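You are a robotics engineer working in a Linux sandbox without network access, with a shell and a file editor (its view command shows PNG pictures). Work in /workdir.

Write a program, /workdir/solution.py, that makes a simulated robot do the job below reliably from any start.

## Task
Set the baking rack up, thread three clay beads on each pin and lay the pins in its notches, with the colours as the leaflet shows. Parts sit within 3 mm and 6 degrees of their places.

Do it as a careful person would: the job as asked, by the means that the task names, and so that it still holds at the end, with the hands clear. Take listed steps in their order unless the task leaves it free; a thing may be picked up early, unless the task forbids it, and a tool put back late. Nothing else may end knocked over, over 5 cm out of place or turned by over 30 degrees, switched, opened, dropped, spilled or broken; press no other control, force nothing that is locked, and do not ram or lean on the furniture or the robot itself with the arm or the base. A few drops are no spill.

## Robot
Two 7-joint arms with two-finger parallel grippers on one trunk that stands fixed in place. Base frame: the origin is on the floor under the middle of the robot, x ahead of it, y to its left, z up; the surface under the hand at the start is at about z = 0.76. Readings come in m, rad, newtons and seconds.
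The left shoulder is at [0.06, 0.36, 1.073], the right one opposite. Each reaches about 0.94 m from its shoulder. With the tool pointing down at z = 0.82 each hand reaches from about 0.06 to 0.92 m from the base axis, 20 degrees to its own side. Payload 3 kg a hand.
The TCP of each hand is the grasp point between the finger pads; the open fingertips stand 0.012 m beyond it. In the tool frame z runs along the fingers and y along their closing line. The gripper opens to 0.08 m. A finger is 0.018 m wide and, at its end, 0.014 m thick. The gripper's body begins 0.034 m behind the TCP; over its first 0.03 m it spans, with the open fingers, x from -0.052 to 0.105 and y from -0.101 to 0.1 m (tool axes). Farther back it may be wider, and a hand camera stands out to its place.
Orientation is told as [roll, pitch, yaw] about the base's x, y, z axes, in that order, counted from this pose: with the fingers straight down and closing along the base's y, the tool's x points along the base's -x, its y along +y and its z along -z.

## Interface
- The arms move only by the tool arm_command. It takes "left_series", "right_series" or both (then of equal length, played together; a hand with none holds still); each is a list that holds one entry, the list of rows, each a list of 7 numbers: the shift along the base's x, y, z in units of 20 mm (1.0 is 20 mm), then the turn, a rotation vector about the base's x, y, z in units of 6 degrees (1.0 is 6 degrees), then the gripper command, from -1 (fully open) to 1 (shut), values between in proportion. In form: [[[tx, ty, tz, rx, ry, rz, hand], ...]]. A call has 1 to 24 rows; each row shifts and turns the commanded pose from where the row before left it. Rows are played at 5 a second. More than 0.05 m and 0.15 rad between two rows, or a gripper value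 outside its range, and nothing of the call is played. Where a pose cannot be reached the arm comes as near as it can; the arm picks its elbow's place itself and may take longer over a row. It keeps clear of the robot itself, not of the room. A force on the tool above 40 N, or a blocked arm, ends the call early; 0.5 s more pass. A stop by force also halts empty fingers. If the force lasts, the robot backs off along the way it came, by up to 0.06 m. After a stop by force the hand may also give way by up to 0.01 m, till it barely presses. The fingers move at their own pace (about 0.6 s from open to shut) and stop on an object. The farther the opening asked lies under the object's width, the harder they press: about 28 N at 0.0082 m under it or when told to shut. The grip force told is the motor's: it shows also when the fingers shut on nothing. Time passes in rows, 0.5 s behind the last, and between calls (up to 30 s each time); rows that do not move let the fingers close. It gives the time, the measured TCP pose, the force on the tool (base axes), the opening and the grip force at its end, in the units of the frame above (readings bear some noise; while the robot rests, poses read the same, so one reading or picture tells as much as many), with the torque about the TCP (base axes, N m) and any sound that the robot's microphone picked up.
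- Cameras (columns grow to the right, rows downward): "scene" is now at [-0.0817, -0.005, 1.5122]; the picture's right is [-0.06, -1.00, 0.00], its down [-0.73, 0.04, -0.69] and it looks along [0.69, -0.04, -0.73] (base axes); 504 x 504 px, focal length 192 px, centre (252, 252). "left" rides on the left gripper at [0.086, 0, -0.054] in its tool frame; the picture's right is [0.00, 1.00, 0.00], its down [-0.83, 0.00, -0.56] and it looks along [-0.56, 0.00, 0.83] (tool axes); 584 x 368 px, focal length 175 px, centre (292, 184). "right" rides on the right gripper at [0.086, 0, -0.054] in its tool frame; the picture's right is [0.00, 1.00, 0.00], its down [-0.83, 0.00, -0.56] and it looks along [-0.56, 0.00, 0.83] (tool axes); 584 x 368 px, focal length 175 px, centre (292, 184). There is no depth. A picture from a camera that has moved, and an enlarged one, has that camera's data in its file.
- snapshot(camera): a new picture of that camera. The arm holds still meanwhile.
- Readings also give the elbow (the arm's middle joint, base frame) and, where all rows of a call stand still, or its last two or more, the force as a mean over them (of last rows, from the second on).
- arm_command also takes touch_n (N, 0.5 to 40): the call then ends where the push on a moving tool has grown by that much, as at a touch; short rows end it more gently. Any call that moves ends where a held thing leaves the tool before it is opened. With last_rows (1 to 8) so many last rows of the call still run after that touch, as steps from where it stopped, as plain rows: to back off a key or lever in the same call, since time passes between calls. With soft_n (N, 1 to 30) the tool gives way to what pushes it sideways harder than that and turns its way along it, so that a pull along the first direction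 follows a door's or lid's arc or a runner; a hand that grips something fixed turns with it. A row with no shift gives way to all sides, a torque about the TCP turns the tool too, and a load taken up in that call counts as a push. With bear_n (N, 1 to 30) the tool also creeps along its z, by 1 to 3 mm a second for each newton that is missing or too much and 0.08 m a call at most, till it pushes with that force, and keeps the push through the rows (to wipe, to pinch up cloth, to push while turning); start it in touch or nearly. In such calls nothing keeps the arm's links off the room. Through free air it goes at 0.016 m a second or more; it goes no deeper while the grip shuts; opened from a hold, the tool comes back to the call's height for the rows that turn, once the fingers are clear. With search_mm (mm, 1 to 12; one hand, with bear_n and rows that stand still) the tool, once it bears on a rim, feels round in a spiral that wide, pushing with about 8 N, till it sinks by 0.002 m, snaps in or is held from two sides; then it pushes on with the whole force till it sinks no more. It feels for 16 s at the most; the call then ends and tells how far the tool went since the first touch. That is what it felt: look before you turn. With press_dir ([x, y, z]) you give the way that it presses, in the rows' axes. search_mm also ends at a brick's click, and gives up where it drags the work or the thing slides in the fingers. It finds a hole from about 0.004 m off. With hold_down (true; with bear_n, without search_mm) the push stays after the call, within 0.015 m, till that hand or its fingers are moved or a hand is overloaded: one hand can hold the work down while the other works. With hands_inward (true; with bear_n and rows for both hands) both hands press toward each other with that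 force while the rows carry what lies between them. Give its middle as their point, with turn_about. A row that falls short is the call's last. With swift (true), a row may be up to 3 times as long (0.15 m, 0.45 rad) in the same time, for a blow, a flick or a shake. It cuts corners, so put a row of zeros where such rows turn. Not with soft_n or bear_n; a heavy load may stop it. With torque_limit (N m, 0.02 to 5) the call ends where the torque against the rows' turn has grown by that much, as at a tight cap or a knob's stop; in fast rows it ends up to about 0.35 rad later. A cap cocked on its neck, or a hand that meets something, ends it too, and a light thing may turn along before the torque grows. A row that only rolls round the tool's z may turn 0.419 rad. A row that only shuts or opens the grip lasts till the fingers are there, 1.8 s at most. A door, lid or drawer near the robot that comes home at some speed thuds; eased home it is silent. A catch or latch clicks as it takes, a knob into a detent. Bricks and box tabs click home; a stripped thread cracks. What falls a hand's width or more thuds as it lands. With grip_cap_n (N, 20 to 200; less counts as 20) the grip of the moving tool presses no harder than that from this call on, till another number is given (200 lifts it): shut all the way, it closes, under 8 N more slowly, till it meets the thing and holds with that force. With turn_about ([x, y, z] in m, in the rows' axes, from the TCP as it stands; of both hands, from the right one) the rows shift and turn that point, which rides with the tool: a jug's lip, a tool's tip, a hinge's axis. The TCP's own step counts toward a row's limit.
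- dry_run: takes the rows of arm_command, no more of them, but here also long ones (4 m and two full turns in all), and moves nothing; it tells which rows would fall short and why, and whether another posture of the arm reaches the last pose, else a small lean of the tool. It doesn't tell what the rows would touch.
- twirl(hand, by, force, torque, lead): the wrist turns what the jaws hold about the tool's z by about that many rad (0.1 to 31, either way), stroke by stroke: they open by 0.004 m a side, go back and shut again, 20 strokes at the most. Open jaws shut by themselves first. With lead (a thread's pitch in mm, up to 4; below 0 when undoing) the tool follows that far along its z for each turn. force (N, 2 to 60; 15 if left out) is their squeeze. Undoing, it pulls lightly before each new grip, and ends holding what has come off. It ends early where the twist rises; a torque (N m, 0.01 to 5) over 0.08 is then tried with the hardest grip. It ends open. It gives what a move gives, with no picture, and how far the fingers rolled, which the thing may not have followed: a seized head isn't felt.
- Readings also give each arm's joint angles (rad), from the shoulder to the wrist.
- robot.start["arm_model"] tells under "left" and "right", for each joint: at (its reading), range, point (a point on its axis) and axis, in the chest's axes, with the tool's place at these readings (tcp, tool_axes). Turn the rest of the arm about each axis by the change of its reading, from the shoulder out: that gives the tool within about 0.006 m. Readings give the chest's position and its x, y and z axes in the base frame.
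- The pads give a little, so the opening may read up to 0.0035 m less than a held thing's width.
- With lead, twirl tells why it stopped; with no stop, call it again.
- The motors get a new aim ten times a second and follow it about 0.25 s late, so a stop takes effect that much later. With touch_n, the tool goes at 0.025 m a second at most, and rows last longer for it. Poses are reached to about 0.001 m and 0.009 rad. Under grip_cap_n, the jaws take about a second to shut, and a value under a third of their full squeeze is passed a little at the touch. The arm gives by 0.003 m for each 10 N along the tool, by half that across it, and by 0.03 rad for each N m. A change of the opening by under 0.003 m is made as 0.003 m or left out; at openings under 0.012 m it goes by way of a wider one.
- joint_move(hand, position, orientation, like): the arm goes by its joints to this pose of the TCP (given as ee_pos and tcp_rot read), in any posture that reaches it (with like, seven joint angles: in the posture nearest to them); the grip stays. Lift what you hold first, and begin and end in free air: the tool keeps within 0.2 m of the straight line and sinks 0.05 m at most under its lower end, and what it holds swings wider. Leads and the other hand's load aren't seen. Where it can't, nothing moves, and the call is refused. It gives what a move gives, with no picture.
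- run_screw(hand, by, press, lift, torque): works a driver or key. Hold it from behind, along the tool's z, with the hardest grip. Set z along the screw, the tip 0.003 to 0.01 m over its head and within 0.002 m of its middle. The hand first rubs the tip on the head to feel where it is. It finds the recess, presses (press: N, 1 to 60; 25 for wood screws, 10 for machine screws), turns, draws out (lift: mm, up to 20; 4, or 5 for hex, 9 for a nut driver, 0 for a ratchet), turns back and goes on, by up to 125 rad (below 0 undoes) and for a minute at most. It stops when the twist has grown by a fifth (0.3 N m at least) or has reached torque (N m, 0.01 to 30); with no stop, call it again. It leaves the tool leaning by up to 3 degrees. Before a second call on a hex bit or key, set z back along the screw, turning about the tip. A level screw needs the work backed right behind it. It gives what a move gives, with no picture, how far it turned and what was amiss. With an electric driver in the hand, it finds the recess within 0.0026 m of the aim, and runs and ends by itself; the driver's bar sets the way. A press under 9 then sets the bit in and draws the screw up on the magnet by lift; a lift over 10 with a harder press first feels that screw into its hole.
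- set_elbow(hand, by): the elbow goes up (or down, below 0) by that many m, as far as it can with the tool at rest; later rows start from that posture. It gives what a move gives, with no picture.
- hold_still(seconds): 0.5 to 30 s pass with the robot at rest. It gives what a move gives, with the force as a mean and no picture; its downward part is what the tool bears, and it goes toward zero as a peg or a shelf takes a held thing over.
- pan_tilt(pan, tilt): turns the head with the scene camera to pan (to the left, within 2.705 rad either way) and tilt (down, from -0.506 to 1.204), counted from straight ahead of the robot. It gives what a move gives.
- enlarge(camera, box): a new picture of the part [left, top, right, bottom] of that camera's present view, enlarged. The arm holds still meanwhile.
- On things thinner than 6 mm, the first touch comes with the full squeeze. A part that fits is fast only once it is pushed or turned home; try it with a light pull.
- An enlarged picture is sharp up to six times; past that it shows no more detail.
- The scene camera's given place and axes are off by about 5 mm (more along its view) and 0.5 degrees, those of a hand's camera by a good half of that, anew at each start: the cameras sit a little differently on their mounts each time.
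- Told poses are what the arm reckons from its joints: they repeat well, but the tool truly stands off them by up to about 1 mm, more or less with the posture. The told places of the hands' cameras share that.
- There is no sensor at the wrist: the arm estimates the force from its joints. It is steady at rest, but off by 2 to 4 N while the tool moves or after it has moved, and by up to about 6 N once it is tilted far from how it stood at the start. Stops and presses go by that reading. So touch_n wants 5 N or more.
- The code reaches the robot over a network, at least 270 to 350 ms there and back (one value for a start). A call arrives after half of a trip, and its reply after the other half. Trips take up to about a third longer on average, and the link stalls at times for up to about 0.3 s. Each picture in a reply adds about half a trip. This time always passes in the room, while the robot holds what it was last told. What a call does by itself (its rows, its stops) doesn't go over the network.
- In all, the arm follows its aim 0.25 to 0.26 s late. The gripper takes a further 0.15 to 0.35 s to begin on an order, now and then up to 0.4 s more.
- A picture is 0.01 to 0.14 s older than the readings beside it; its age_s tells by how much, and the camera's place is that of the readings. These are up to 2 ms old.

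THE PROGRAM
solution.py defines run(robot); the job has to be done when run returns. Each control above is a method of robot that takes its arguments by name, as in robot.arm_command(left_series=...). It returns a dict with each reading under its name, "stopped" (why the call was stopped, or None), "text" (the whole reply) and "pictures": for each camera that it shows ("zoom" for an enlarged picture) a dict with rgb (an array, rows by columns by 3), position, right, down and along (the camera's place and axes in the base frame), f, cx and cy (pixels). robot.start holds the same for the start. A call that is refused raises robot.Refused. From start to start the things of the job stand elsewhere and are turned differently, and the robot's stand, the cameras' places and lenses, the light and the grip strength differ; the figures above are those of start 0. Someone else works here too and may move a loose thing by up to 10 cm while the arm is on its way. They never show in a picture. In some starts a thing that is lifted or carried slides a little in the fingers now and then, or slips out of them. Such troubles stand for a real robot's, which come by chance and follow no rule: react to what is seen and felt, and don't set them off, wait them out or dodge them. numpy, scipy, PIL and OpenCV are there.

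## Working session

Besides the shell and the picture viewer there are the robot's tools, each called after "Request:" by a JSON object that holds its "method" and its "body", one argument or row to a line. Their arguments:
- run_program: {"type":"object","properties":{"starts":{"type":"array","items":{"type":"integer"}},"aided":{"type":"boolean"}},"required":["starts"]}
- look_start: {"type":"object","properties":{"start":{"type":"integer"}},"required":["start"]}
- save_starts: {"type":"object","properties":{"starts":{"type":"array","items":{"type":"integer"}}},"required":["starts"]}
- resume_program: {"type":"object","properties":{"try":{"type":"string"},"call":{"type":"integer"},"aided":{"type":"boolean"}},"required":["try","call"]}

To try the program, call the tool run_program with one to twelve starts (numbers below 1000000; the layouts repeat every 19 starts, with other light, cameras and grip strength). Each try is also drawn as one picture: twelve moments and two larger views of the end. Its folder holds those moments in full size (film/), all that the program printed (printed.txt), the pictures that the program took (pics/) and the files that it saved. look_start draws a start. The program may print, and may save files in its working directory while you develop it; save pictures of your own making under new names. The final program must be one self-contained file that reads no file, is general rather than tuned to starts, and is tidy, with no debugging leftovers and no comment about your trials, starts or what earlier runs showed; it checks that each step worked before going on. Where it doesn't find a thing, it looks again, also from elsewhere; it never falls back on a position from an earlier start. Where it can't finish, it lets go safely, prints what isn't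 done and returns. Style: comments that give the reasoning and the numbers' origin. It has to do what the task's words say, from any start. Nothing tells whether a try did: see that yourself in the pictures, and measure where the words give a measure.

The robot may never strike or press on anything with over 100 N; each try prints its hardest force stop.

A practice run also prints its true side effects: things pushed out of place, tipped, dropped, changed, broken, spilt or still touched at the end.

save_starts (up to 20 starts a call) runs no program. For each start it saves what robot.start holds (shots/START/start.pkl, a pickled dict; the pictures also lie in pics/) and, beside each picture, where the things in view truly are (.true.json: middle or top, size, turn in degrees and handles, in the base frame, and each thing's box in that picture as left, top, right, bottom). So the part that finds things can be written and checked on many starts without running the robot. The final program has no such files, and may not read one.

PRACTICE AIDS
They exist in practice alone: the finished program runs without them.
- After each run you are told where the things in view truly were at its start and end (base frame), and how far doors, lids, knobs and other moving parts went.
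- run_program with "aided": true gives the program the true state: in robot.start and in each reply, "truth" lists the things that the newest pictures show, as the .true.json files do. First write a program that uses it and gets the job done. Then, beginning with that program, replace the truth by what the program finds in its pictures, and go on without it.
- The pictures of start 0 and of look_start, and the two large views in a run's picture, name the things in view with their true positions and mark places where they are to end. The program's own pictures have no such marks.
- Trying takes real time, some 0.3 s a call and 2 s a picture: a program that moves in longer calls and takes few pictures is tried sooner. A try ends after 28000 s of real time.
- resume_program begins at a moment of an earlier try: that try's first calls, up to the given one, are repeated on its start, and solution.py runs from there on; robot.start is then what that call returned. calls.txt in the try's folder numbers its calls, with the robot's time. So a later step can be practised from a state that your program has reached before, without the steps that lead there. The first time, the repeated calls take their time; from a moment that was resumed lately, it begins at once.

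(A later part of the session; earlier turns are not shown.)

```bash
cd /workdir; cat src/a_arm.py src/b_cam.py
```

```text
import itertools
from collections import namedtuple

import cv2
import numpy as np
from scipy import ndimage
from scipy.optimize import least_squares, linear_sum_assignment
from scipy.spatial.transform import Rotation

MM = 0.001
DEG = np.pi / 180
UP = np.array([0.0, 0.0, 1.0])


class Trouble(Exception):
    """A step did not work; the caller looks again and retries."""


def vec(*values):
    return np.array(values, float)


def unit(v):
    return v / np.linalg.norm(v, axis=-1, keepdims=True)


def turn(rotvec):
    return cv2.Rodrigues(np.asarray(rotvec, float))[0]


def turn_between(a, b):
    """Rotation vector that takes orientation a to orientation b."""
    return Rotation.from_matrix(b @ a.T).as_rotvec()


def wrap(angle, period=2 * np.pi):
    return (angle + period / 2) % period - period / 2


def heading(v):
    return float(np.arctan2(v[1], v[0]))


def level(yaw):
    return vec(np.cos(yaw), np.sin(yaw), 0)


# ---------------------------------------------------------------------------
# Arms
# ---------------------------------------------------------------------------

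TOOL_DOWN = np.diag([-1.0, 1.0, -1.0])
FULL_OPENING = 80 * MM


class Pose(namedtuple("Pose", "p yaw tilt")):
    """A tool pose whose closing line is level, which is all this job needs.

    The camera sits behind the tool and faces along yaw.  A positive tilt
    raises the camera and leans the wrist away from it.  Yaw is not wrapped,
    since it stands for a definite winding of the last joint.
    """

    @property
    def R(self):
        return turn(UP * self.yaw) @ turn(vec(0, self.tilt, 0)) @ TOOL_DOWN

    def moved(self, shift):
        return self._replace(p=self.p + shift)

    def at_height(self, z):
        return self._replace(p=vec(self.p[0], self.p[1], z))


def between(a, b, step, turn_step):
    """Poses from a (left out) to b, no farther apart than the given steps."""
    swing = np.hypot(b.yaw - a.yaw, b.tilt - a.tilt)
    n = int(max(1, np.ceil(np.linalg.norm(b.p - a.p) / step), np.ceil(swing / turn_step)))
    return [Pose(*(x + (y - x) * k / n for x, y in zip(a, b))) for k in range(1, n + 1)]


class Kinematics:
    """The arm model that the robot tells, used to judge poses before moving."""

    def __init__(self, model, chest):
        self.rest = np.array(model["at"])
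        self.low, self.high = np.array(model["range"]).T
        self.points = np.array(model["point"]) + chest
        self.axes = unit(np.array(model["axis"]))
        self.tcp = np.array(model["tcp"]) + chest
        self.tool = np.array(model["tool_axes"]).T
        self.shoulder = self.points[0]

    def forward(self, q):
        R, t = np.eye(3), np.zeros(3)
        points, axes = [], []
        for point, axis, angle in zip(self.points, self.axes, q - self.rest):
            points.append(R @ point + t)
            axes.append(R @ axis)
            R = R @ turn(axis * angle)
            t = points[-1] - R @ point
        return R @ self.tcp + t, R @ self.tool, np.array(points), np.array(axes)

    def bearing(self, p):
        return heading(p - self.shoulder)

    def yaws(self, p, step, through=0.0):
        """The yaws, a step apart, to which the last joint can wind at p."""
        sign = np.sign(self.axes[6, 2])
        low, high = sorted(self.bearing(p) + sign * vec(self.low[6], self.high[6]))
        first = np.ceil((low - 0.5 - through) / step)
        return np.arange(through + first * step, high + 0.5, step)

    def solve(self, pose):
        """Elbow-up joint angles for a pose, or None where there are none."""
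        R = pose.R
        if np.linalg.norm(pose.p - 0.207 * R[:, 2] - self.shoulder) > 0.81:
            return None
        bearing = self.bearing(pose.p)
        q = vec(bearing * self.axes[0, 2], 0.4, 0, 1.6, 0, 1.1,
                (pose.yaw - bearing) * np.sign(self.axes[6, 2]))
        for _ in range(40):
            p, now, points, axes = self.forward(q)
            # The seventh equation keeps the upper arm untwisted: elbow up.
            miss = np.r_[pose.p - p, 0.3 * cv2.Rodrigues(R @ now.T)[0].ravel(), -0.05 * q[2]]
            if np.abs(miss[:6]).max() < 0.3 * MM:
                return q
            J = np.vstack([np.cross(axes, p - points).T, 0.3 * axes.T, 0.05 * np.eye(7)[2]])
            dq = np.linalg.solve(J.T @ J + 2e-4 * np.eye(7), J.T @ miss)
            q = q + dq * min(1, 0.5 / np.abs(dq).max())
        return None

    def ease(self, pose):
        """How far (rad) the pose keeps all joints from their ends; below 0 out of reach."""
        q = self.solve(pose)
        if q is None:
            return -1.0
        room = np.minimum(q - self.low, self.high - q)
        # The arm is fully stretched with the elbow at 0.47 rad, before its stop.
        room[3] = min(q[3] - 0.47, self.high[3] - q[3])
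        return float(room.min())


class Arm:
    """Moves one hand and keeps track of its commanded pose and its readings."""

    def __init__(self, robot, name, readings):
        self.robot, self.name, self.readings = robot, name, readings
        self.kinematics = Kinematics(robot.start["arm_model"][name],
                                     np.array(robot.start["chest position"]))
        self.opening = FULL_OPENING
        self.pose = Pose(self.p, 0.0, 0.0)
        self.resync()

    @property
    def p(self):
        return np.array(self.readings[self.name + "_ee_pos"])

    @property
    def R(self):
        return Rotation.from_euler("xyz", self.readings[self.name + "_tcp_rot"]).as_matrix() @ TOOL_DOWN

    @property
    def width(self):
        return self.readings[self.name + "_gripper_width"]

    @property
    def holds(self):
        # The thinnest part, a pin, reads 3.5 mm between the pads.
        return self.opening == 0 and self.width > 1.5 * MM

    @property
    def force(self):
        return np.array(self.readings[self.name + "_wrist_force"])

    def resync(self):
        """Take the measured pose for the commanded one, as the robot does after a stop."""
        R = self.R
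        yaw = self.pose.yaw + wrap(heading(R[:, 1]) - np.pi / 2 - self.pose.yaw)
        tilt = np.arctan2(-R[:, 2] @ level(yaw), -R[2, 2])
        self.pose = Pose(self.p, yaw, float(tilt))
        self.aim = self.p, R

    def rows(self, poses):
        p, R = self.aim
        hand = 1 - 2 * self.opening / FULL_OPENING
        rows = []
        for pose in poses:
            rows.append(np.r_[(pose.p - p) / 0.02, turn_between(R, pose.R) / (6 * DEG), hand].tolist())
            p, R = pose.p, pose.R
        return {self.name + "_series": [rows]}

    def play(self, poses, **options):
        """Play one row for each pose.  Returns why the robot stopped, or None."""
        for first in range(0, len(poses), 24):
            chunk = poses[first:first + 24]
            reply = self.robot.arm_command(**self.rows(chunk), **options)
            self.readings.update(reply)
            self.pose, self.aim = chunk[-1], (chunk[-1].p, chunk[-1].R)
            if reply["stopped"]:
                self.resync()
            if self.opening == 0 and not self.holds:
                raise Trouble(f"the {self.name} hand's fingers are empty")
            if reply["stopped"]:
                return reply["stopped"]
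        return None

    def path(self, goals, step, turn_step=0.13):
        poses = [self.pose]
        for goal in goals:
            poses += between(poses[-1], goal, step, turn_step)
        return poses[1:]

    def move(self, *goals, step=40 * MM, turn_step=0.13):
        """Move through free air; anything else than arriving is trouble."""
        # A last row that stands still lets the arm settle before it is read.
        stopped = self.play(self.path(goals + goals[-1:], step, turn_step))
        if not stopped and (np.linalg.norm(self.p - self.pose.p) > 4 * MM
                            or np.linalg.norm(turn_between(self.R, self.pose.R)) > 2 * DEG):
            self.resync()
            stopped = "the pose is out of reach"
        if stopped:
            raise Trouble(f"the {self.name} hand stopped: {stopped}")

    def settle(self, goal):
        """Arrive more exactly: a long move ends up to 1.5 mm off, which a short one can make good."""
        for _ in range(3):
            self.resync()
            self.move(goal, step=10 * MM, turn_step=0.05)
            if np.linalg.norm(self.p - goal.p) < 0.6 * MM:
                break

    def feel(self, goal, step=2 * MM, touch=6):
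        """Creep to a pose.  Returns whether the hand met something on the way."""
        return bool(self.play(self.path([goal], step, 0.02), touch_n=touch))

    def grip(self, opening):
        """Set the fingers; the rows cover their delay and their travel."""
        self.opening = opening
        self.play([self.pose] * 2)
        return self.width


# ---------------------------------------------------------------------------
# Pictures and edge fitting
# ---------------------------------------------------------------------------

class Frame(namedtuple("Frame", "origin yaw")):
    """A level frame on the desk: u to the right, v away from the front, w up."""

    @property
    def R(self):
        return turn(UP * self.yaw)

    def at(self, *local):
        """Base-frame place of local coordinates, given as an array or as u, v, w."""
        return self.origin + np.asarray(local[0] if len(local) == 1 else local, float) @ self.R.T

    def local(self, points):
        return (points - self.origin) @ self.R

    def nudged(self, x):
        return Frame(self.origin + x[:3], self.yaw + x[3])


# Points of a model's edges as a picture shows them: their pixels, the pixel
# direction across the edge, the pixels to a metre there, and whether the
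# channel rises (1) or falls (-1) across the edge, or does either (0).
Edges = namedtuple("Edges", "channel pixels across scale sign")


class View(namedtuple("View", "rgb position axes f centre")):
    """A picture with its pinhole camera; the axes are right, down and along."""

    @classmethod
    def of(cls, picture):
        axes = np.array([picture[k] for k in ("right", "down", "along")], float)
        return cls(np.asarray(picture["rgb"], np.float32), np.array(picture["position"], float),
                   axes, float(picture["f"]), vec(picture["cx"], picture["cy"]))

    def corrected(self, error):
        """The view with its camera shifted and turned in its own axes."""
        return self._replace(position=self.position + error[:3] @ self.axes,
                             axes=turn(error[3:]) @ self.axes)

    @property
    def size(self):
        return vec(self.rgb.shape[1], self.rgb.shape[0])

    @property
    def brightness(self):
        """Relative to the whole picture, so that contrasts do not depend on the light."""
        return blur(self.rgb.mean(2) / np.float32(self.rgb.mean() + 10), 0.8)

    @property
    def colours(self):
        """Logarithmic, so that edges count alike in light and in shade."""
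        return np.log(blur(self.rgb, 0.9) + np.float32(0.2 * self.rgb.mean() + 1))

    def depth(self, points):
        return np.maximum((points - self.position) @ self.axes[2], 1 * MM)

    def project(self, points):
        flat = (points - self.position) @ self.axes[:2].T
        return self.centre + self.f * flat / self.depth(points)[..., None]

    def ray(self, pixel):
        return unit(np.r_[(pixel - self.centre) / self.f, 1] @ self.axes)

    def on_plane(self, pixel, point, normal=UP):
        ray = self.ray(pixel)
        return self.position + ray * ((point - self.position) @ normal) / (ray @ normal)

    def shows(self, points, margin=2):
        pixels = self.project(points)
        return ((pixels > margin) & (pixels < self.size - margin)).all(-1)

    def edges(self, channel, points, outward, sign=0, along=None):
        """Edges at points; outward leads across them, along (if given) follows them."""
        pixels = self.project(points)
        across = self.project(points + 0.1 * MM * outward) - pixels
        if along is not None:
            normal = (self.project(points + 0.1 * MM * along) - pixels)[:, ::-1] * vec(1, -1)
            across = normal * np.where((normal * across).sum(1) < 0, -1, 1)[:, None]
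        return Edges(channel, pixels, unit(across + 1e-12), self.f / self.depth(points),
                     np.broadcast_to(sign, len(points)))


def sample(image, pixels):
    """Interpolated values at pixels; NaN outside the picture."""
    flat = (pixels.reshape(-1, pixels.shape[-2], 2) - 0.5).astype(np.float32)
    values = cv2.remap(image, flat[..., 0], flat[..., 1], cv2.INTER_LINEAR,
                       borderMode=cv2.BORDER_CONSTANT, borderValue=(np.nan,) * 4)
    return values.reshape(pixels.shape[:-1] + image.shape[2:])


def blur(image, sigma):
    return cv2.GaussianBlur(image, (0, 0), sigma)


def outline(corners, spacing, trim=0.1):
    """Points, outward normals and directions along a level anticlockwise polygon."""
    parts = []
    for a, b in zip(corners, np.roll(corners, -1, 0)):
        shares = np.linspace(trim, 1 - trim, max(3, int(np.linalg.norm(b - a) / spacing)))
        along = np.tile(unit(b - a), (len(shares), 1))
        parts.append(np.stack([a + shares[:, None] * (b - a), np.cross(along, UP), along]))
    return np.concatenate(parts, 1)


def rectangle(u, v, w, half_u, half_v):
    return vec(u, v, w) + vec([-1, -1, 0], [1, -1, 0], [1, 1, 0], [-1, 1, 0]) * vec(half_u, half_v, 0)


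def seek(edges, reach, step):
    """Pixel offset and contrast of the best edge within reach (m) across each point."""
    span = np.maximum(reach * edges.scale, 2.0)
    shares = np.linspace(-1, 1, 25)
    line = edges.pixels[:, None] + (span[:, None] * shares)[..., None] * edges.across[:, None]
    gap = np.maximum(span / 12, 1.2)[:, None, None] * edges.across[:, None]
    beside = 1.5 * edges.across[:, None, ::-1] * vec(1, -1)
    rise = sum(sample(edges.channel, line + gap + k * beside) - sample(edges.channel, line - gap + k * beside)
               for k in (-1, 0, 1)) / 3
    if rise.ndim == 3:
        rise = np.linalg.norm(rise, axis=2)
    rise = np.nan_to_num(np.where(edges.sign[:, None] == 0, np.abs(rise), edges.sign[:, None] * rise))
    peak = (rise[:, 1:-1] >= rise[:, :-2]) & (rise[:, 1:-1] >= rise[:, 2:])
    best = (np.where(peak, rise[:, 1:-1], 0) * np.exp(-shares[1:-1] ** 2)).argmax(1)
    rows = np.arange(len(best))
    before, top, after = (rise[rows, best + k] for k in range(3))
    fine = np.clip((before - after) / np.minimum(2 * (before - 2 * top + after), -1e-9), -0.5, 0.5)
    return (best + fine - 11) / 12 * span, np.clip(top / step, 0, 1) * peak[rows, best]


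def fit_edges(model, spread, reaches, step=0.12, start=None):
    """Fit parameters so that the model's edges lie on those in the pictures.

    model maps parameters to a list of Edges; spread is how far each parameter
    is expected to lie from 0.  Edges are sought within each reach in turn, and
    count fully from a contrast of step on.  Returns the parameters and, for
    each Edges, which of its points were met by an edge.
    """
    spread = np.asarray(spread, float)
    x = np.zeros(len(spread)) if start is None else np.array(start, float)

    def pixels(at):
        return np.concatenate([e.pixels for e in model(at)])

    for reach in reaches:
        edges = model(x)
        offset, contrast = np.concatenate([seek(e, reach, step) for e in edges], 1)
        here, across, scale = (np.concatenate([getattr(e, k) for e in edges])
                               for k in ("pixels", "across", "scale"))
        J = np.stack([((pixels(x + 1e-3 * d) - here) * across).sum(1) * 1e3 for d in np.diag(spread)], 1)
        noise = np.maximum(reach * scale / 4, 0.5)
        change = np.zeros(len(x))
        for _ in range(6):
            miss = (offset - J @ change) / noise
            weight = (contrast / noise / (1 + miss ** 2)) ** 2
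            change = np.linalg.solve(J.T @ (J * weight[:, None]) + np.eye(len(x)),
                                     J.T @ (weight * offset) - x / spread)
        x = x + change * spread
    met = (np.abs(miss) < 2) & (contrast > 0.4)
    return x, np.split(met, np.cumsum([len(e.pixels) for e in edges])[:-1])


def best_fit(model, spread, reaches, starts, step=0.3):
    """Fit from each start and keep the result that meets most edges.

    Returns the parameters and the share of the points met in each Edges.
    """
    fits = [fit_edges(model, spread, reaches, step, start) for start in starts]
    x, met = max(fits, key=lambda fit: np.concatenate(fit[1]).sum())
    return x, np.array([m.mean() for m in met])


def flatten(view, corner, column, row, shape):
    """The picture as it falls on a plane, sampled in steps of column and row from a corner."""
    j, i = np.mgrid[:shape[0], :shape[1]]
    return sample(view.rgb, view.project(corner + i[..., None] * column + j[..., None] * row))
```

```bash
cd /workdir; cat src/c_kit.py src/d_plan.py src/e_eye.py
```

```text
# ---------------------------------------------------------------------------
# The kit
# ---------------------------------------------------------------------------

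# Sizes as measured on the kit and on the leaflet's view from above.  Places are
# in the board's frame, whose origin is the middle of the base's top face.
TOLERANCE = 3 * MM
DESK_HEIGHT = 0.76
DESK, MAT = -23 * MM, -14 * MM
# Boxes: middle u and v, top w, half sizes in u and v.
BOARD = vec(0, -40, -14, 300, 150) * MM
BASE = vec(0, 0, 0, 60, 72) * MM
PIN_BLOCK = vec(-140, -25, 8, 15, 80) * MM
SIDE_HOLDER = vec(-235, -25, 2, 35, 75) * MM

SLOTS = 38.5 * MM, -38.5 * MM
SLOT_HALF = vec(3.25, 60.9) * MM
SLOT_DEPTH = 10 * MM
SIDE_HALF = vec(2.5, 60, 24) * MM
# A side's middle as it stands in the holder, and in the base.
SIDE_HOMES = vec([-215, -25, 14], [-255, -25, 14]) * MM
SIDE_SEATS = np.array([(u, 0, SIDE_HALF[2] - SLOT_DEPTH) for u in SLOTS])
NOTCHES = vec(40, 0, -40) * MM      # far, middle, near: the leaflet's order
NOTCH_OUTLINE = vec([7.6, 24], [3.1, 16.5], [3.1, 10], [-3.1, 10], [-3.1, 16.5], [-7.6, 24]) * MM
# The part of a side's outline (v, w) that stands out of a slot, anticlockwise.
SIDE_OUTLINE = np.concatenate([vec([60, -10], [60, 24]) * MM, *(NOTCH_OUTLINE + (v, 0) for v in NOTCHES),
                               vec([-60, 24], [-60, -10]) * MM])
NOTCH_HEIGHT = 26.5 * MM            # of the axis of a pin that lies in a notch

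PIN_LENGTH, PIN_RADIUS = 125 * MM, 2.5 * MM
PIN_FEET = vec([-140, 40, -10], [-140, -25, -10], [-140, -90, -10]) * MM
COLLAR_TOP = 29.5 * MM              # counted from the pin's foot

BEAD_RADIUS, BEAD_LENGTH = 11 * MM, 20 * MM
BEAD_SAG = 0.7 * MM                 # the hole is 1.4 mm wider than the pin
BEAD_PLACES = vec(-21, 0, 21) * MM  # along u, as the leaflet draws them
# Outlines of the round parts as (height, radius); a pin's tip is at height 0.
BEAD_PROFILE = np.array([(s, 11.1 - 3.6 * abs(s / 10) ** 2.5) for s in np.linspace(-10, 10, 41)]) * MM
TIP_PROFILE = vec([0, 1.3], [-1.6, 2.5]) * MM
COLLAR_PROFILE = vec([0, 7.5], [-2.3, 7.5]) * MM
BAND_HALF = 1.1 * MM                # half the width of the stripe round a bead's waist

# The leaflet is a card folded like a tent.  Its frame has its origin in the
# middle of the view from above, which is drawn at a scale of 0.726.
LEAFLET_SLOPE = vec(0, np.cos(60 * DEG), np.sin(60 * DEG))
LEAFLET_SCALE = 0.726
LEAFLET_HOME = vec(112, 183, 35.5) * MM     # give or take 7 cm to the sides
LEAFLET_MIDDLE = vec(-127 * MM, 0, 0) + 87 * MM * LEAFLET_SLOPE
LEAFLET_HALF = vec(210, 153) * MM


# ---------------------------------------------------------------------------
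# Clearance and routes
# ---------------------------------------------------------------------------

# The hand as boxes in the tool frame (x, y and z ranges in mm), measured in
# pictures that one hand's camera took of the other hand.
HAND_BOXES = MM * np.array([
    [[-19, 19], [-103, 103], [-160, -34]],    # body, with the cable and grip above it
    [[-32, 32], [-32, 32], [-113, -88]],      # flange
    [[-53, -19], [-22, 22], [-85, -45]],      # box opposite the camera
    [[19, 75], [-8, 8], [-100, -70]],         # camera stalk
    [[72, 107], [-14, 14], [-86, -50]],       # camera
    [[-45, 45], [-32, 32], [-260, -113]],     # wrist, as a cross of two boxes
    [[-32, 32], [-45, 45], [-260, -113]],
    [[-75, 75], [-75, 75], [-280, -150]],     # wrist joints, wherever they stand
])
FINGER_BOXES = MM * np.array([
    [[-9, 9], [0, 15], [-8, 12]],             # tip, with y counted from the pad
    [[-10.5, 10.5], [4, 26], [-34, -8]],      # shank
])
CORNERS = np.array(list(itertools.product((0, 1), repeat=3)))
AMPLE_GAP = 12 * MM     # several times the error of any place that was measured
LEAST_EASE = 0.08       # rad left to each joint's end, since the robot picks its own elbow


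def finger_boxes(opening):
    finger = FINGER_BOXES + vec(0, opening / 2, 0)[:, None]
    mirrored = finger.copy()
    mirrored[:, 1] = -finger[:, 1, ::-1]
    return np.concatenate([finger, mirrored])


def box_corners(boxes):
    return boxes[:, np.arange(3), CORNERS].reshape(-1, 3)


def balls(points, radius):
    points = np.reshape(points, (-1, 3))
    return np.c_[points, np.full(len(points), radius)]


def sheet(centre, half_a, half_b, spacing):
    """A grid of points over a rectangle given by its middle and half edges."""
    a, b = (np.linspace(-1, 1, 2 + int(2 * np.linalg.norm(h) / spacing)) for h in (half_a, half_b))
    return centre + a[:, None, None] * half_a + b[None, :, None] * half_b


def box_top(frame, box):
    points = sheet(box[:3], vec(box[3], 0, 0), vec(0, box[4], 0), 10 * MM)
    return balls(frame.at(points), 0)


def within(box, local, margin=0.0):
    return (np.abs(local[..., :2] - box[:2]) < box[3:] + margin).all(-1)


class Room:
    """What the hands have to keep clear of: named clouds of balls, and the desk."""

    def __init__(self, board):
        self.board = board
        self.things = {}

    def floor(self, points):
        on_board = within(BOARD, self.board.local(points), 3 * MM)
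        return self.board.origin[2] + np.where(on_board, MAT, DESK)

    def gap(self, poses, opening, without=(), load=None):
        """Least gap between the hand (with its load, as boxes) and the things at any pose."""
        things = np.concatenate([b for name, b in self.things.items() if name not in without])
        fingers = finger_boxes(opening)
        boxes = np.concatenate([HAND_BOXES, fingers] + ([] if load is None else [load]))
        middles, halves = boxes.mean(2), np.diff(boxes)[..., 0] / 2
        least = 0.1
        for pose in poses:
            R = pose.R
            body, tips = (pose.p + box_corners(b) @ R.T for b in (HAND_BOXES, fingers))
            least = min(least, body[:, 2].min() - self.board.origin[2] - MAT)
            # The fingertips are meant to come close to the floor; they only must not touch it.
            if (tips[:, 2] - self.floor(tips)).min() < 0.8 * MM:
                return -1.0
            local = (things[:, :3] - pose.p) @ R
            near = (np.abs(local[:, :2]).max(1) < 0.15) & (local[:, 2] < 0.15)
            if near.any():
                outside = np.abs(local[near, None] - middles) - halves
                distance = np.linalg.norm(np.maximum(outside, 0), axis=2) + np.minimum(outside.max(2), 0)
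                least = min(least, (distance - things[near, 3:]).min())
        return float(least)

    def rate(self, arm, pose, opening, without=(), load=None, least=1.5 * MM):
        """How good it is to come straight down to a pose: up to 2, or None if it cannot be done."""
        if self.gap([pose], opening, without, load) < least:
            return None
        top = pose.at_height(max(pose.p[2], self.board.origin[2] + PIN_LENGTH + 30 * MM))
        ease = arm.kinematics.ease(pose)
        if ease < LEAST_EASE:
            return None
        gap = self.gap([pose] + between(pose, top, 12 * MM, 1), opening, without, load)
        ease = min(ease, arm.kinematics.ease(top))
        if gap < least or ease < LEAST_EASE:
            return None
        return min(gap / AMPLE_GAP, 1) + min(ease / 0.4, 1)

    def route(self, arm, goal, load=None):
        """Waypoints up, across and down to a goal, as low and direct as is safe."""
        start, kinematics = arm.pose, arm.kinematics
        opening = max(arm.opening, arm.width)
        # A tilted tool cannot swing round at full stretch, nor close to the
        # shoulder: the detour turns it at a comfortable distance.
        bearings = [kinematics.bearing(pose.p) for pose in (start, goal)]
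        middle = kinematics.shoulder + 0.5 * level(np.mean(bearings))
        detour = [Pose(middle, pose.yaw + np.mean(bearings) - bearing, pose.tilt)
                  for pose, bearing in zip((start, goal), bearings)]
        for rise in (0, 0.155, 0.2, 0.26, 0.34):
            for vias in ([], detour) if rise else ([],):
                z = self.board.origin[2] + rise
                way = [pose.at_height(max(pose.p[2], z)) for pose in [start, goal]]
                way[1:1] = [via.at_height(max(z, (start.p[2] + goal.p[2]) / 2)) for via in vias]
                poses = way[:1] + [p for a, b in zip(way, way[1:]) for p in between(a, b, 25 * MM, 0.2)]
                if (self.gap(poses, opening, load=load) >= AMPLE_GAP
                        and all(kinematics.ease(pose) > 0.03 for pose in poses[1::2])):
                    return way + [goal]
        raise Trouble(f"the {arm.name} hand has no clear route")


# ---------------------------------------------------------------------------
# Hand cameras
# ---------------------------------------------------------------------------

CAMERA_MOUNT = vec(86, 0, -54) * MM
CAMERA_AXES = unit(vec([0, 1, 0], [-0.83, 0, -0.56], [-0.56, 0, 0.83]))
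# The middle of the part of the view that the fingers leave free, in tool axes.
CLEAR_SIGHT = turn(vec(0, -18 * DEG, 0)) @ UP
# Edges of a black finger pad as the camera sees them: start, end and outward
# direction, with y counted from the pad's face.  Measured with cameras that
# were calibrated from ten views of the rack's base.
PAD_EDGES = np.array([
    [[10.9, 8.15, -7], [10.9, 8.15, 8], [0, 1, 0]],
    [[10.9, 6.8, -7], [-5.5, 6.8, -7], [0, 1, 0]],
    [[10.9, 8.15, 8], [10.9, 2, 8], [0, 0, 1]],
    [[-5.5, 6.8, -7], [-5.5, 2, -7], [-1, 0, 0]],
]) * MM


class Eye:
    """A hand's camera, placed by the hand's own readings."""

    def __init__(self, arm):
        self.arm = arm
        self.full = View.of(arm.robot.start["pictures"][arm.name])
        self.error, self.grey = np.zeros(6), np.ones(3, np.float32)

    def placed(self, view):
        R = self.arm.R
        return View(view.rgb / self.grey, self.arm.p + R @ CAMERA_MOUNT, CAMERA_AXES @ R.T,
                    view.f, view.centre).corrected(self.error)

    def look(self, points, radius=0.0):
        """An enlarged picture of the points and what lies within radius of them."""
        wide = self.placed(self.full)
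        points = np.reshape(points, (-1, 3))
        reach = (1.3 * radius * wide.f / wide.depth(points))[:, None]
        pixels = np.clip(wide.project(points), 0, wide.size)
        low, high = (pixels - reach).min(0), (pixels + reach).max(0)
        # Enlarging more than six times shows nothing more.
        half = wide.size / 2 * np.clip(((high - low) / wide.size).max(), 1 / 6, 0.99)
        middle = np.clip((low + high) / 2, half, wide.size - half)
        box = np.r_[middle - half, middle + half].astype(int).tolist()
        reply = self.arm.robot.enlarge(camera=self.arm.name, box=box)
        return self.placed(View.of(reply["pictures"]["zoom"]))

    def calibrate(self):
        """Find how the camera really sits from its open fingers.  Returns whether that worked.

        The mount is off by some millimetres.  The fingers are what has to meet
        the parts, so they make the best reference.  They also serve as a grey
        card, which makes the colours of the two cameras comparable.
        """
        self.error, self.grey = np.zeros(6), np.ones(3, np.float32)
        edges = PAD_EDGES.copy()
        edges[:, :2, 1] += self.arm.width / 2
        a, b, outward = np.concatenate([edges, edges * vec(1, -1, 1)]).transpose(1, 0, 2) @ self.arm.R.T
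        shares = np.linspace(0.12, 0.88, 12)[:, None, None]
        points = (self.arm.p + a + shares * (b - a)).reshape(-1, 3)
        outward, along = (np.tile(unit(d), (len(shares), 1)) for d in (outward, b - a))
        view = self.look(points, 10 * MM)
        channel = np.log(view.brightness + 0.05)
        error, (met,) = fit_edges(lambda x: [view.corrected(x).edges(channel, points, outward, 1, along)],
                                  [3 * MM] * 3 + [0.3 * DEG] * 3, vec(8, 6, 4, 2, 1, 0.5, 0.5) * MM, step=0.3)
        if met.mean() < 0.8:
            return False
        plastic = [(10.9 * MM, sign * (self.arm.width / 2 + 10.5 * MM), z * MM) for sign in (-1, 1) for z in range(-4, 6)]
        grey = np.nanmedian(sample(view.rgb, view.corrected(error).project(self.arm.p + plastic @ self.arm.R.T)), 0)
        self.error, self.grey = error, grey / grey.mean()
        return True
```

```bash
cd /workdir; cat src/f_see.py
```

```text
# ---------------------------------------------------------------------------
# Finding the parts
# ---------------------------------------------------------------------------

def find_board(view):
    """Where the board lies, to about 3 cm, or None.

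    The desk as seen from above is matched against a plan of the board, in
    brightness and in warmth of colour: a dark mat, a bright base, wooden holders.
    """
    cell, corner = 7 * MM, vec(-0.2, -1.1, DESK_HEIGHT - DESK)
    image = np.log(flatten(view, corner + UP * MAT, vec(cell, 0, 0), vec(0, cell, 0), (315, 220)) + 10)
    if np.isnan(image).all():
        return None
    image = np.where(np.isnan(image), np.nanmean(image, (0, 1)), image) @ np.float32([[1, 4], [1, 0], [1, -4]]) / 3
    rows, columns = np.mgrid[-55:56, -55:56] * cell
    best, found = 0.45, None    # other things in a room reach about 0.4
    for yaw in np.arange(-180, 180, 4) * DEG:
        local = Frame(np.zeros(3), yaw).local(np.dstack([columns, rows, 0 * rows])) + vec(0, BOARD[1], 0)
        plan = np.tile(np.float32([0, 1]), rows.shape + (1,))
        plan[within(BOARD, local)] = 0, 0
        plan[within(BASE, local)] = 0.7, 0
        plan[within(PIN_BLOCK, local) | within(SIDE_HOLDER, local)] = 0.4, 0.8
        inside = within(BOARD, local, 20 * MM)
        plan = (plan - plan[inside].mean(0)) * inside[..., None]
        match = sum(cv2.filter2D(image[..., k], -1, plan[..., k]) for k in range(2)) / np.linalg.norm(plan)
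        sums, squares = (cv2.filter2D(image ** k, -1, np.float32(inside)) for k in (1, 2))
        match /= np.sqrt(np.maximum((squares - sums ** 2 / inside.sum()).sum(2), 0) + 0.01 * inside.sum())
        if match.max() > best:
            row, column = np.unravel_index(match.argmax(), match.shape)
            middle = Frame(corner + vec(column, row, 0) * cell, yaw)
            best, found = match.max(), Frame(middle.at(0, -BOARD[1], 0), yaw)
    return found


def fit_base(view, guess, doubt):
    """The frame of the rack's base, at most doubt (m) from the guess, or None."""
    rim = outline(rectangle(*BASE), 5 * MM)
    slots = np.concatenate([outline(rectangle(u, 0, 0, *SLOT_HALF), 6 * MM, 0.15) for u in SLOTS], 1)
    channel = np.log(view.brightness + 0.1)

    def edges(x, *shapes):
        frame = guess.nudged(x)
        return [view.edges(channel, frame.at(points), outward @ frame.R.T, sign, along @ frame.R.T)
                for (points, outward, along), sign in shapes]

    # The slots look alike and would catch a rough guess wrongly, so the rim goes first.
    spread = [doubt, doubt, doubt / 3, doubt * 3]
    x, _ = fit_edges(lambda x: edges(x, (rim, -1)), spread, doubt * vec(1, 1, 0.6, 0.3) + 1 * MM, step=0.4)
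    x, met = fit_edges(lambda x: edges(x, (rim, -1), (slots, 0)), spread, vec(3, 2, 1, 1) * MM, 0.15, x)
    shown = view.shows(guess.nudged(x).at(rim[0]))
    return guess.nudged(x) if met[0].sum() > 0.55 * max(shown.sum(), 40) else None


def read_leaflet(view, board):
    """The leaflet's frame and the colours of its beads (far to near, left to right), or None."""
    # The view from above is the only level grid of coloured discs on the card.
    cell, shape = 1 * MM, (170, 260)
    column, row = board.R[:, 0] * cell, board.R @ LEAFLET_SLOPE * cell
    corner = board.at(LEAFLET_HOME) - shape[1] / 2 * column - shape[0] / 2 * row
    coloured = blur(np.float32(hue_distance(flatten(view, corner, column, row, shape), np.ones(3)) > 9 * DEG), 2.5)
    grid = np.array([(u, v, 0) for v in NOTCHES for u in BEAD_PLACES])

    def shifted(offsets):
        return np.array([ndimage.shift(coloured, -offset[1::-1] * LEAFLET_SCALE / cell, order=0) for offset in offsets])

    # One bead is white, so the palest disc does not count.
    match = np.sort(shifted(grid), 0)[1:].mean(0) - 3 * shifted((grid[:6] + grid[3:]) / 2).mean(0)
    j, i = np.unravel_index(blur(match, 2).argmax(), shape)
    guess = Frame(view.on_plane(view.project(corner + i * column + j * row), board.at(LEAFLET_HOME)), board.yaw)

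    drawing = LEAFLET_SCALE * np.array([vec(1, 0, 0), LEAFLET_SLOPE, vec(0, 0, 0)])
    points, outward, along = outline(rectangle(*BASE), 8 * MM) @ drawing
    channel = view.brightness

    def model(x):
        frame = guess.nudged(x)
        return [view.edges(channel, frame.at(points), outward @ frame.R.T, 1, along @ frame.R.T)]

    x, (met,) = fit_edges(model, [5 * MM, 5 * MM, 1 * MM, 4 * DEG], vec(5, 4, 3, 2, 1.5) * MM)
    if match[j, i] < 0.4 or met.mean() < 0.6:
        return None
    frame = guess.nudged(x)
    # Each disc is read left and right of its band.
    spots = vec([-6, -3, 0], [-6, 3, 0], [-4, 0, 0], [4, 0, 0], [6, -3, 0], [6, 3, 0]) * MM
    spots = (grid[:, None] + spots) @ drawing
    return frame, np.median(sample(blur(view.rgb, 1), view.project(frame.at(spots))), 1).reshape(3, 3, 3)


def hue_distance(image, colour):
    """The angle between colours, which light and shade hardly change."""
    return np.arccos(np.clip(unit(image + 1e-3) @ unit(colour), -1, 1))


def is_pale(colour):
    return hue_distance(np.ones(3), colour) < 8 * DEG


def spot_bead(view, colour, middle, half, normal=UP, allowed=None):
    """The most bead-like spot of a colour in a square: its score (1 at best) and place."""
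    cell = 1.5 * MM
    n = int(half / cell) + 14
    grid = np.mgrid[-n:n + 1, -n:n + 1].transpose(1, 2, 0) * cell
    places = middle + grid @ across(normal)
    image = sample(view.rgb, view.project(places))
    # A bead and its drawing differ by up to 4 degrees, two beads by 8 and more.
    like = np.exp(-(hue_distance(image, colour) / (7 * DEG)) ** 2)
    if is_pale(colour):
        # White has the mat's hue and differs from it only in brightness.
        light = np.nan_to_num(image.mean(2), nan=view.rgb.mean())
        around = cv2.medianBlur(np.uint8(np.clip(light, 1, 255)), 37)
        like *= np.clip((light / around - 1.1) / 0.4, 0, 1)
    distance = np.hypot(*np.mgrid[-12:13, -12:13]) * cell / BEAD_RADIUS
    disc, ring = distance < 1, (distance > 1.25) & (distance < 1.65)
    score = cv2.filter2D(np.float32(np.nan_to_num(like)), -1, np.float32(disc / disc.sum() - 1.5 * ring / ring.sum()))
    usable = view.shows(places, 6) & (np.abs(grid).max(2) <= half)
    score[~(usable if allowed is None else usable & allowed(places))] = -1
    best = np.unravel_index(blur(score, 1).argmax(), score.shape)
    return float(score[best]), places[best]


def across(axis):
    """Two unit directions at right angles to an axis, as rows."""
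    first = unit(np.cross(axis, UP if abs(axis[2]) < 0.7 else vec(1, 0, 0)))
    return np.array([first, np.cross(axis, first)])


def silhouette(view, channel, centre, axis, profile, angles):
    """The outline of a convex body of revolution, whose profile lists (height, radius).

    Angles count round the line of sight from the side to which the axis points.
    """
    sight = centre - view.position
    lean = profile[:, 1].max() / np.linalg.norm(sight)
    sight = unit(sight)
    first = unit(axis - (axis @ sight) * sight + 1e-9)
    outward = np.cos(angles)[:, None] * first + np.sin(angles)[:, None] * np.cross(sight, first)
    # The outline is where a plane through the camera touches the body.
    normal = unit(outward - lean * sight)
    height = normal @ axis
    radial = normal - height[:, None] * axis
    touch = profile[(np.c_[height, np.linalg.norm(radial, axis=1)] @ profile.T).argmax(1)]
    points = centre + touch[:, :1] * axis + touch[:, 1:] * unit(radial)
    return view.edges(channel, points, outward, 0, np.cross(normal, points - view.position))


def shaft(view, channel, start, end):
    """The two outlines of a stretch of pin."""
    side = np.repeat([1, -1], 12)[:, None] * unit(np.cross(end - start, start - view.position))
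    points = np.tile(np.linspace(start, end, 12), (2, 1)) + PIN_RADIUS * side
    return view.edges(channel, points, side, 0, np.tile(end - start, (24, 1)))


def band(view, channel, centre, axis):
    """The two borders of the near part of the stripe round a bead's waist."""
    toward = view.position - centre
    front = unit(toward - (toward @ axis) * axis + 1e-9)
    angles = np.tile(np.linspace(-65, 65, 14) * DEG, 2)[:, None]
    radial = np.cos(angles) * front + np.sin(angles) * np.cross(axis, front)
    side = np.repeat([1, -1], 14)[:, None] * axis
    return view.edges(channel, centre + BEAD_RADIUS * radial + BAND_HALF * side, side, -1, np.cross(axis, radial))


def band_channel(colours, colour):
    """Highest on a bead's band: white on a coloured bead, black on a white one."""
    return colours.min(2) * (-1 if is_pale(colour) else 1)


def has_colour(view, centre, colour, others):
    """Whether the bead at a place is nearer to this colour than to any of the others."""
    spots = sheet(centre, *(6.5 * MM * across(unit(centre - view.position))), 1.5 * MM).reshape(-1, 3)
    seen = np.nanmedian(sample(view.rgb, view.project(spots)), 0)
    return bool(hue_distance(seen, colour) <= min(hue_distance(others.reshape(-1, 3), seen).min() + 1 * DEG, 12 * DEG))


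def fit_bead(view, colour, guesses, doubt, sway=10 * DEG):
    """A bead's centre and axis near one of the guesses (centre, axis), or None.

    doubt holds as rows how far and in which directions the centre may be off.
    """
    colours = view.colours
    channel = band_channel(colours, colour)
    fits = []
    for centre, axis in guesses:
        def placed(x):
            return centre + x[:3] @ doubt, unit(axis + x[3:] @ across(axis))

        def model(x):
            return [silhouette(view, colours, *placed(x), BEAD_PROFILE, np.arange(5, 360, 10) * DEG),
                    band(view, channel, *placed(x))]

        x, met = best_fit(model, [1, 1, 1, sway, sway], vec(3, 2, 1.2, 0.7, 0.5) * MM, [None])
        fits.append((met.sum(), met.min(), placed(x)))
    total, least, found = max(fits, key=lambda fit: fit[0])
    dbg('   bead fit', np.array([f[0] for f in fits]).round(1), round(least, 2))
    return found if total > 1.0 and least > 0.3 else None


def fit_standing_pin(views, foot, bare):
    """The tip of a pin that stands in the block with its top bare for some length, or None."""
    channels = [view.colours for view in views]

    def model(x):
        tip = foot + PIN_LENGTH * UP + x[:3]
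        axis = unit(tip - foot - vec(*x[3:], 0))
        return [edges for view, channel in zip(views, channels) for edges in (
            shaft(view, channel, tip - 3 * MM * axis, tip - bare * axis),
            silhouette(view, channel, tip, axis, TIP_PROFILE, np.linspace(-70, 70, 12) * DEG))]

    # The pin leans by up to 2 degrees in its hole, which moves the tip by 4 mm.
    starts = [vec(x, y, 0, 0, 0) * MM for x in (-4, 0, 4) for y in (-4, 0, 4)]
    x, met = best_fit(model, vec(5, 5, 0.8, 2, 2) * MM, vec(2.5, 1.5, 0.8, 0.5) * MM, starts, 0.2)
    dbg('   pin fit', (x / MM).round(1), met.round(2))
    return foot + PIN_LENGTH * UP + x[:3] if np.sort(met[::2])[-2] > 0.6 and met[1::2].max() > 0.4 else None


# A side: its middle, and its own axes (across, along and up) as columns.
Plate = namedtuple("Plate", "centre R")


def plate_edges(plate, camera):
    """Points, outward normals and directions, in its own axes, of the edges that a side shows."""
    camera = (camera - plate.centre) @ plate.R
    face = vec(np.sign(camera[0]) * SIDE_HALF[0], 0, 0)
    parts = []
    for a, b in zip(SIDE_OUTLINE, SIDE_OUTLINE[1:]):
        a, b = np.r_[0, a], np.r_[0, b]
        points = a + np.linspace(0.2, 0.8, 2 + int(np.linalg.norm(b - a) / (5 * MM)))[:, None] * (b - a)
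        along = unit(b - a)
        outward = np.cross(along, vec(1, 0, 0))
        # Where the camera sees onto the narrow face, its far edge shows as well.
        for offset in (face, -face) if unit(camera - a) @ outward > 0.4 else (face,):
            parts.append(np.stack(np.broadcast_arrays(points + offset, outward, along)))
    return np.concatenate(parts, 1)


def fit_side(view, guesses, doubt):
    """A side near one of the guesses, or None; doubt is for its shifts and turns in its own axes."""
    colours = view.colours
    fits = []
    for guess in guesses:
        points, outward, along = plate_edges(guess, view.position)

        def placed(x):
            return Plate(guess.centre + guess.R @ x[:3], guess.R @ turn(x[3:]))

        def model(x):
            centre, R = placed(x)
            return [view.edges(colours, centre + points @ R.T, outward @ R.T, 0, along @ R.T)]

        x, (met,) = fit_edges(model, doubt, vec(3, 2, 1.2, 0.7, 0.5) * MM, 0.2)
        fits.append((met.mean(), placed(x)))
    share, plate = max(fits, key=lambda fit: fit[0])
    dbg('   side fit', np.array([f[0] for f in fits]).round(2))
    return plate if share > 0.55 else None


# A pin with its beads: its middle, its direction toward the tip, and where the beads sit along it.
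Skewer = namedtuple("Skewer", "middle axis beads")
STACKED = COLLAR_TOP - PIN_LENGTH / 2 + BEAD_LENGTH * vec(0.5, 1.5, 2.5)


def fit_skewer(view, colours, guesses, doubt):
    """A pin with beads of these colours near one of the guesses, or None.

    doubt is for the pin's shift along itself, across and up, for its turn
    across and up, and for the beads' shift along the pin.
    """
    image = view.colours
    channels = [band_channel(image, colour) for colour in colours]
    flanks = np.r_[np.arange(55, 130, 10), np.arange(235, 310, 10)] * DEG
    ends = np.linspace(-60, 60, 8) * DEG
    fits = []
    for guess in guesses:
        def placed(x):
            middle = guess.middle + x[:3] @ np.r_[[guess.axis], across(guess.axis)]
            return Skewer(middle, unit(guess.axis + x[3:5] @ across(guess.axis)), guess.beads + x[5] + x[6:])

        def model(x):
            middle, axis, beads = placed(x)
            foot, tip = middle + PIN_LENGTH / 2 * np.outer([-1, 1], axis)
            centres = middle + beads[:, None] * axis - BEAD_SAG * UP
            return ([band(view, channel, centre, axis) for channel, centre in zip(channels, centres)]
                    + [silhouette(view, image, centre, axis, BEAD_PROFILE, flanks) for centre in centres]
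                    + [shaft(view, image, foot + 3 * MM * axis, foot + 20 * MM * axis),
                       shaft(view, image, tip - 3 * MM * axis, tip - 28 * MM * axis),
                       silhouette(view, image, foot, -axis, TIP_PROFILE, ends),
                       silhouette(view, image, tip, axis, TIP_PROFILE, ends),
                       silhouette(view, image, foot + COLLAR_TOP * axis, axis, COLLAR_PROFILE, ends + np.pi)])

        spread = np.r_[doubt, np.full(len(colours), doubt[5] / 2)]
        x, met = best_fit(model, spread, vec(4, 2.5, 1.5, 0.8, 0.5) * MM, [None], 0.25)
        fits.append((met, placed(x), x))
    met, found, x = max(fits, key=lambda fit: fit[0].sum())
    dbg('   skewer fit', np.array([f[0].sum() for f in fits]).round(1), (x / MM).round(1), met.round(1))
    return found if met[:len(colours)].min() > 0.4 and met.mean() > 0.55 else None
```

```bash
cd /workdir; cat src/g_job.py
```

```text
# ---------------------------------------------------------------------------
# Getting about and looking
# ---------------------------------------------------------------------------

PIN_NAMES = "far", "middle", "near"


def best(options):
    """The first of the (rating, choice) pairs that leaves ample room, else the best one."""
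    top, found = 0.0, None
    for rating, choice in options:
        if rating is not None and rating > top + 0.05:
            top, found = rating, choice
            if top > 1.8:
                break
    return found


def both(first, second):
    return None if first is None or second is None else min(first, second)


def holding(held, target, yaw, tilt):
    """The pose that brings a point, given in tool axes, to a target."""
    return Pose(target - Pose(target, yaw, tilt).R @ held, yaw, tilt)


def cubes(points, half):
    return np.reshape(points, (-1, 3, 1)) + vec(-half, half)


def plate_points(plate, spacing):
    half = SIDE_HALF - SIDE_HALF[0]
    return sheet(plate.centre, half[1] * plate.R[:, 1], half[2] * plate.R[:, 2], spacing).reshape(-1, 3)


def skewer_balls(skewer):
    def along(places):
        return skewer.middle + np.reshape(places, (-1, 1)) * skewer.axis

    return np.r_[balls(along(np.linspace(-1, 1, 25) * (PIN_LENGTH / 2 - PIN_RADIUS)), PIN_RADIUS),
                 balls(along(skewer.beads), BEAD_RADIUS)]


class Bead:
    """A bead that the leaflet asks for, and where it was last seen loose."""

    def __init__(self, pin, place, colour):
        self.name = f"bead {place + 1} of the {PIN_NAMES[pin]} pin"
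        self.pin, self.place, self.colour = pin, place, colour
        self.centre = None
        self.lifted = self.threaded = False


class Bench:
    """The two arms at the board: finds the kit, keeps track of it and moves among it."""

    def __init__(self, robot):
        self.robot = robot
        readings = dict(robot.start)
        self.arms = [Arm(robot, name, readings) for name in ("left", "right")]
        self.eyes = {arm: Eye(arm) for arm in self.arms}
        self.active = self.load = self.room = self.board = self.base = self.leaflet = None
        self.sides, self.pins, self.beads = {}, {}, []

    def park(self, arm):
        """High up and close to its own side, out of the way of the other arm."""
        bearing = 40 * DEG * np.sign(arm.kinematics.shoulder[1])
        pose = Pose(arm.kinematics.shoulder + 0.33 * level(bearing) + 0.08 * UP, bearing, 0.0)
        if np.linalg.norm(arm.p - pose.p) > 20 * MM:
            arm.move(*(self.room.route(arm, pose) if self.room else [arm.pose.at_height(pose.p[2]), pose]))

    def travel(self, arm, pose):
        if arm is not self.active:
            self.park(self.arms[arm is self.arms[0]])
            self.active = arm
        arm.move(*self.room.route(arm, pose, self.load))

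    def by_preference(self):
        return sorted(self.arms, key=lambda arm: arm is not self.active)

    @staticmethod
    def yaws(arm, point, step, through):
        """The yaws worth trying at a point, those that need least turning first."""
        return sorted(arm.kinematics.yaws(point, step, through), key=lambda yaw: abs(yaw - arm.pose.yaw))

    def look(self, points, radius=0.0):
        return self.eyes[self.active].look(points, radius)

    def view(self, target, distance, slants=(0, 20, 38), facing=None, step=30 * DEG, unlike=()):
        """Bring a camera to look at a target, with its line of sight slanted by so many degrees.

        It faces in the given direction or some steps off it, and at 45 degrees
        or more to the directions listed in unlike.  A hand that holds
        something does the looking itself.
        """
        def options():
            for slant, arm in itertools.product(slants, self.by_preference()[:1 if self.load is not None else 2]):
                for yaw in self.yaws(arm, target, step, self.board.yaw if facing is None else facing):
                    if all(abs(wrap(yaw - other, np.pi)) > 44 * DEG for other in unlike):
                        pose = holding(CAMERA_MOUNT + distance * CLEAR_SIGHT, target, yaw, (18 - slant) * DEG)
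                        yield self.room.rate(arm, pose, FULL_OPENING, (), self.load, AMPLE_GAP + 2 * MM), (arm, pose)

        choice = best(options())
        if choice is None:
            raise Trouble("no hand can look there")
        self.travel(*choice)

    def calibrate(self):
        for arm, eye in self.eyes.items():
            # The dark pads may stand against something dark: turning changes the background.
            for attempt in range(5):
                if eye.calibrate():
                    break
                arm.move(Pose(arm.p + 10 * MM * UP, arm.pose.yaw + 0.5 * (attempt + 1) * (-1) ** attempt, 0.0))
            else:
                raise Trouble(f"the {arm.name} camera does not see its fingers")

    def scene_views(self):
        yield View.of(self.robot.start["pictures"]["scene"])
        for arm in self.arms:
            self.park(arm)
        for pan in 0.0, 0.6, -0.6:
            self.robot.pan_tilt(pan=pan, tilt=0.8)
            yield View.of(self.robot.snapshot(camera="scene")["pictures"]["scene"])

    def find_kit(self):
        for scene in self.scene_views():
            rough = find_board(scene)
            if rough is None:
                continue
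            self.furnish(rough)
            # From afar the base's place is good to 3 cm; a closer look makes it good to a millimetre.
            for distance, doubt in (0.26, 30 * MM), (0.17, 5 * MM):
                self.view(self.board.origin, distance)
                base = fit_base(self.look(self.board.at(rectangle(*BASE)), doubt + 10 * MM), self.board, doubt)
                if base is None:
                    break
                self.furnish(base)
            else:
                return
        raise Trouble("the board with the rack's base is not to be seen")

    def furnish(self, board):
        """Enter the kit as it stands at the start."""
        self.board = self.base = board
        self.room = Room(board)
        self.room.things.update(base=box_top(board, BASE), block=box_top(board, PIN_BLOCK),
                                holder=box_top(board, SIDE_HOLDER))
        self.enter_leaflet(Frame(board.at(LEAFLET_HOME), board.yaw), 70 * MM)
        for side, home in enumerate(SIDE_HOMES):
            self.enter_side(side, Plate(board.at(home), board.R))
        for pin, foot in enumerate(PIN_FEET):
            self.enter_pin(pin, Skewer(board.at(foot) + PIN_LENGTH / 2 * UP, UP, STACKED[:0]))

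    def enter_leaflet(self, frame, doubt):
        card = sheet(LEAFLET_MIDDLE, vec(LEAFLET_HALF[0] + doubt, 0, 0), LEAFLET_HALF[1] * LEAFLET_SLOPE, 12 * MM)
        self.room.things["leaflet"] = balls(frame.at(card), 3 * MM + doubt / 4)

    def enter_side(self, side, plate):
        self.sides[side] = plate
        self.room.things["side", side] = balls(plate_points(plate, 6 * MM), SIDE_HALF[0])

    def enter_pin(self, pin, skewer):
        self.pins[pin] = skewer
        self.room.things["pin", pin] = skewer_balls(skewer)

    def enter_bead(self, bead, centre):
        bead.centre = centre
        self.room.things[bead] = balls([] if centre is None else centre, BEAD_RADIUS + 1 * MM)

    def read_colours(self):
        home = self.board.at(LEAFLET_HOME)
        reach = sheet(home, 0.14 * self.board.R[:, 0], 0.075 * self.board.R @ LEAFLET_SLOPE, 1)
        for distance, slants in (0.26, (53, 40, 65)), (0.32, (40, 30)), (0.22, (65, 53)):
            self.view(home, distance, slants, self.board.yaw + np.pi / 2, 2 * np.pi)
            found = read_leaflet(self.look(reach), self.board)
            if found:
                self.leaflet, self.colours = found
                self.enter_leaflet(self.leaflet, 0.0)
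                self.beads = [Bead(pin, place, self.colours[pin, place]) for pin in range(3) for place in range(3)]
                return
        raise Trouble("the leaflet cannot be read")

    def may_lie(self, view, bead, places, ruled_out):
        """Where a spot of the bead's colour can be the bead, and not its drawing or a glint."""
        normal = self.leaflet.R @ np.cross(vec(1, 0, 0), LEAFLET_SLOPE)
        sight = places - view.position
        share = ((self.leaflet.origin - view.position) @ normal) / (sight @ normal)
        on_card = self.leaflet.local(view.position + share[..., None] * sight) - LEAFLET_MIDDLE
        drawn = ((share > 0) & (share < 1) & (np.abs(on_card[..., 0]) < LEAFLET_HALF[0])
                 & (np.abs(on_card @ LEAFLET_SLOPE) < LEAFLET_HALF[1]))
        allowed = ~drawn
        if is_pale(bead.colour):
            allowed &= ~within(BASE, self.base.local(places)) & ~within(SIDE_HOLDER, self.board.local(places))
        for place in ruled_out:
            allowed &= np.linalg.norm(places - place, axis=-1) > 15 * MM
        return allowed

    def spot_beads(self, middle, half, beads, ruled_out=(), slants=(0, 20, 38)):
        """Look at a square of the desk; yields each bead's best score and place in it."""
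        middle = vec(*middle[:2], self.board.origin[2] + MAT + 7 * MM)
        self.view(middle, 0.1 + 1.3 * half, slants)
        view = self.look(Frame(middle, self.board.yaw).at(rectangle(0, 0, 0, half, half)), BEAD_RADIUS)
        for bead in beads:
            yield spot_bead(view, bead.colour, middle, 1.3 * half, UP,
                            lambda places: self.may_lie(view, bead, places, ruled_out))

    def patches(self):
        """Squares that cover the board and a hand's width round it."""
        return [self.board.at(u, v, 0) for u, v in
                ((0.29, 0.055), (0.29, -0.165), (0.045, -0.165), (0.045, 0.055), (-0.2, 0.055), (-0.2, -0.165))]

    def survey(self):
        """Note roughly where each bead lies."""
        sightings = [list(self.spot_beads(patch, 0.135, self.beads)) for patch in self.patches()]
        for bead, seen in zip(self.beads, zip(*sightings)):
            score, place = max(seen, key=lambda sighting: sighting[0])
            self.enter_bead(bead, place if score > 0.2 else None)

    def measure_bead(self, bead, near, half):
        """The bead's centre and axis from where the active hand is, or None."""
        view = self.look(near, half + BEAD_RADIUS)
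        score, place = spot_bead(view, bead.colour, near, half, unit(near - view.position))
        if score < 0.1:
            return None
        place = view.on_plane(view.project(place), UP * (self.room.floor(place) + BEAD_LENGTH / 2))
        guesses = [(place, axis) for axis in [UP] + [level(yaw) for yaw in np.arange(0, 180, 30) * DEG]]
        found = fit_bead(view, bead.colour, guesses, np.diag([2, 2, 0.8]) * MM)
        if found is None or not has_colour(view, found[0], bead.colour, self.colours):
            return None
        centre, axis = found
        self.enter_bead(bead, centre)
        return centre, UP if abs(axis[2]) > 0.7 else level(heading(axis))

    def sightings(self, bead, ruled_out):
        """Places where the bead may be: where it was, then round there, then anywhere."""
        squares = [(patch, 0.135, slants) for slants in ((0, 20, 38), (30, 15)) for patch in self.patches()]
        if bead.centre is not None:
            squares.insert(0, (bead.centre, 0.12, (0, 20, 38)))
            yield bead.centre
        for middle, half, slants in squares:
            for _ in range(3):
                (score, place), = self.spot_beads(middle, half, [bead], ruled_out, slants)
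                if score < 0.2:
                    break
                yield place

    def find_bead(self, bead):
        """The centre and axis of a loose bead, from a close look."""
        ruled_out = []
        for place in self.sightings(bead, ruled_out):
            self.view(place, 0.17, (30, 15, 42))
            found = self.measure_bead(bead, place, 20 * MM)
            if found:
                return found
            if place is not bead.centre:
                ruled_out.append(place)
        self.enter_bead(bead, None)
        raise Trouble(f"{bead.name} is not to be found")
```

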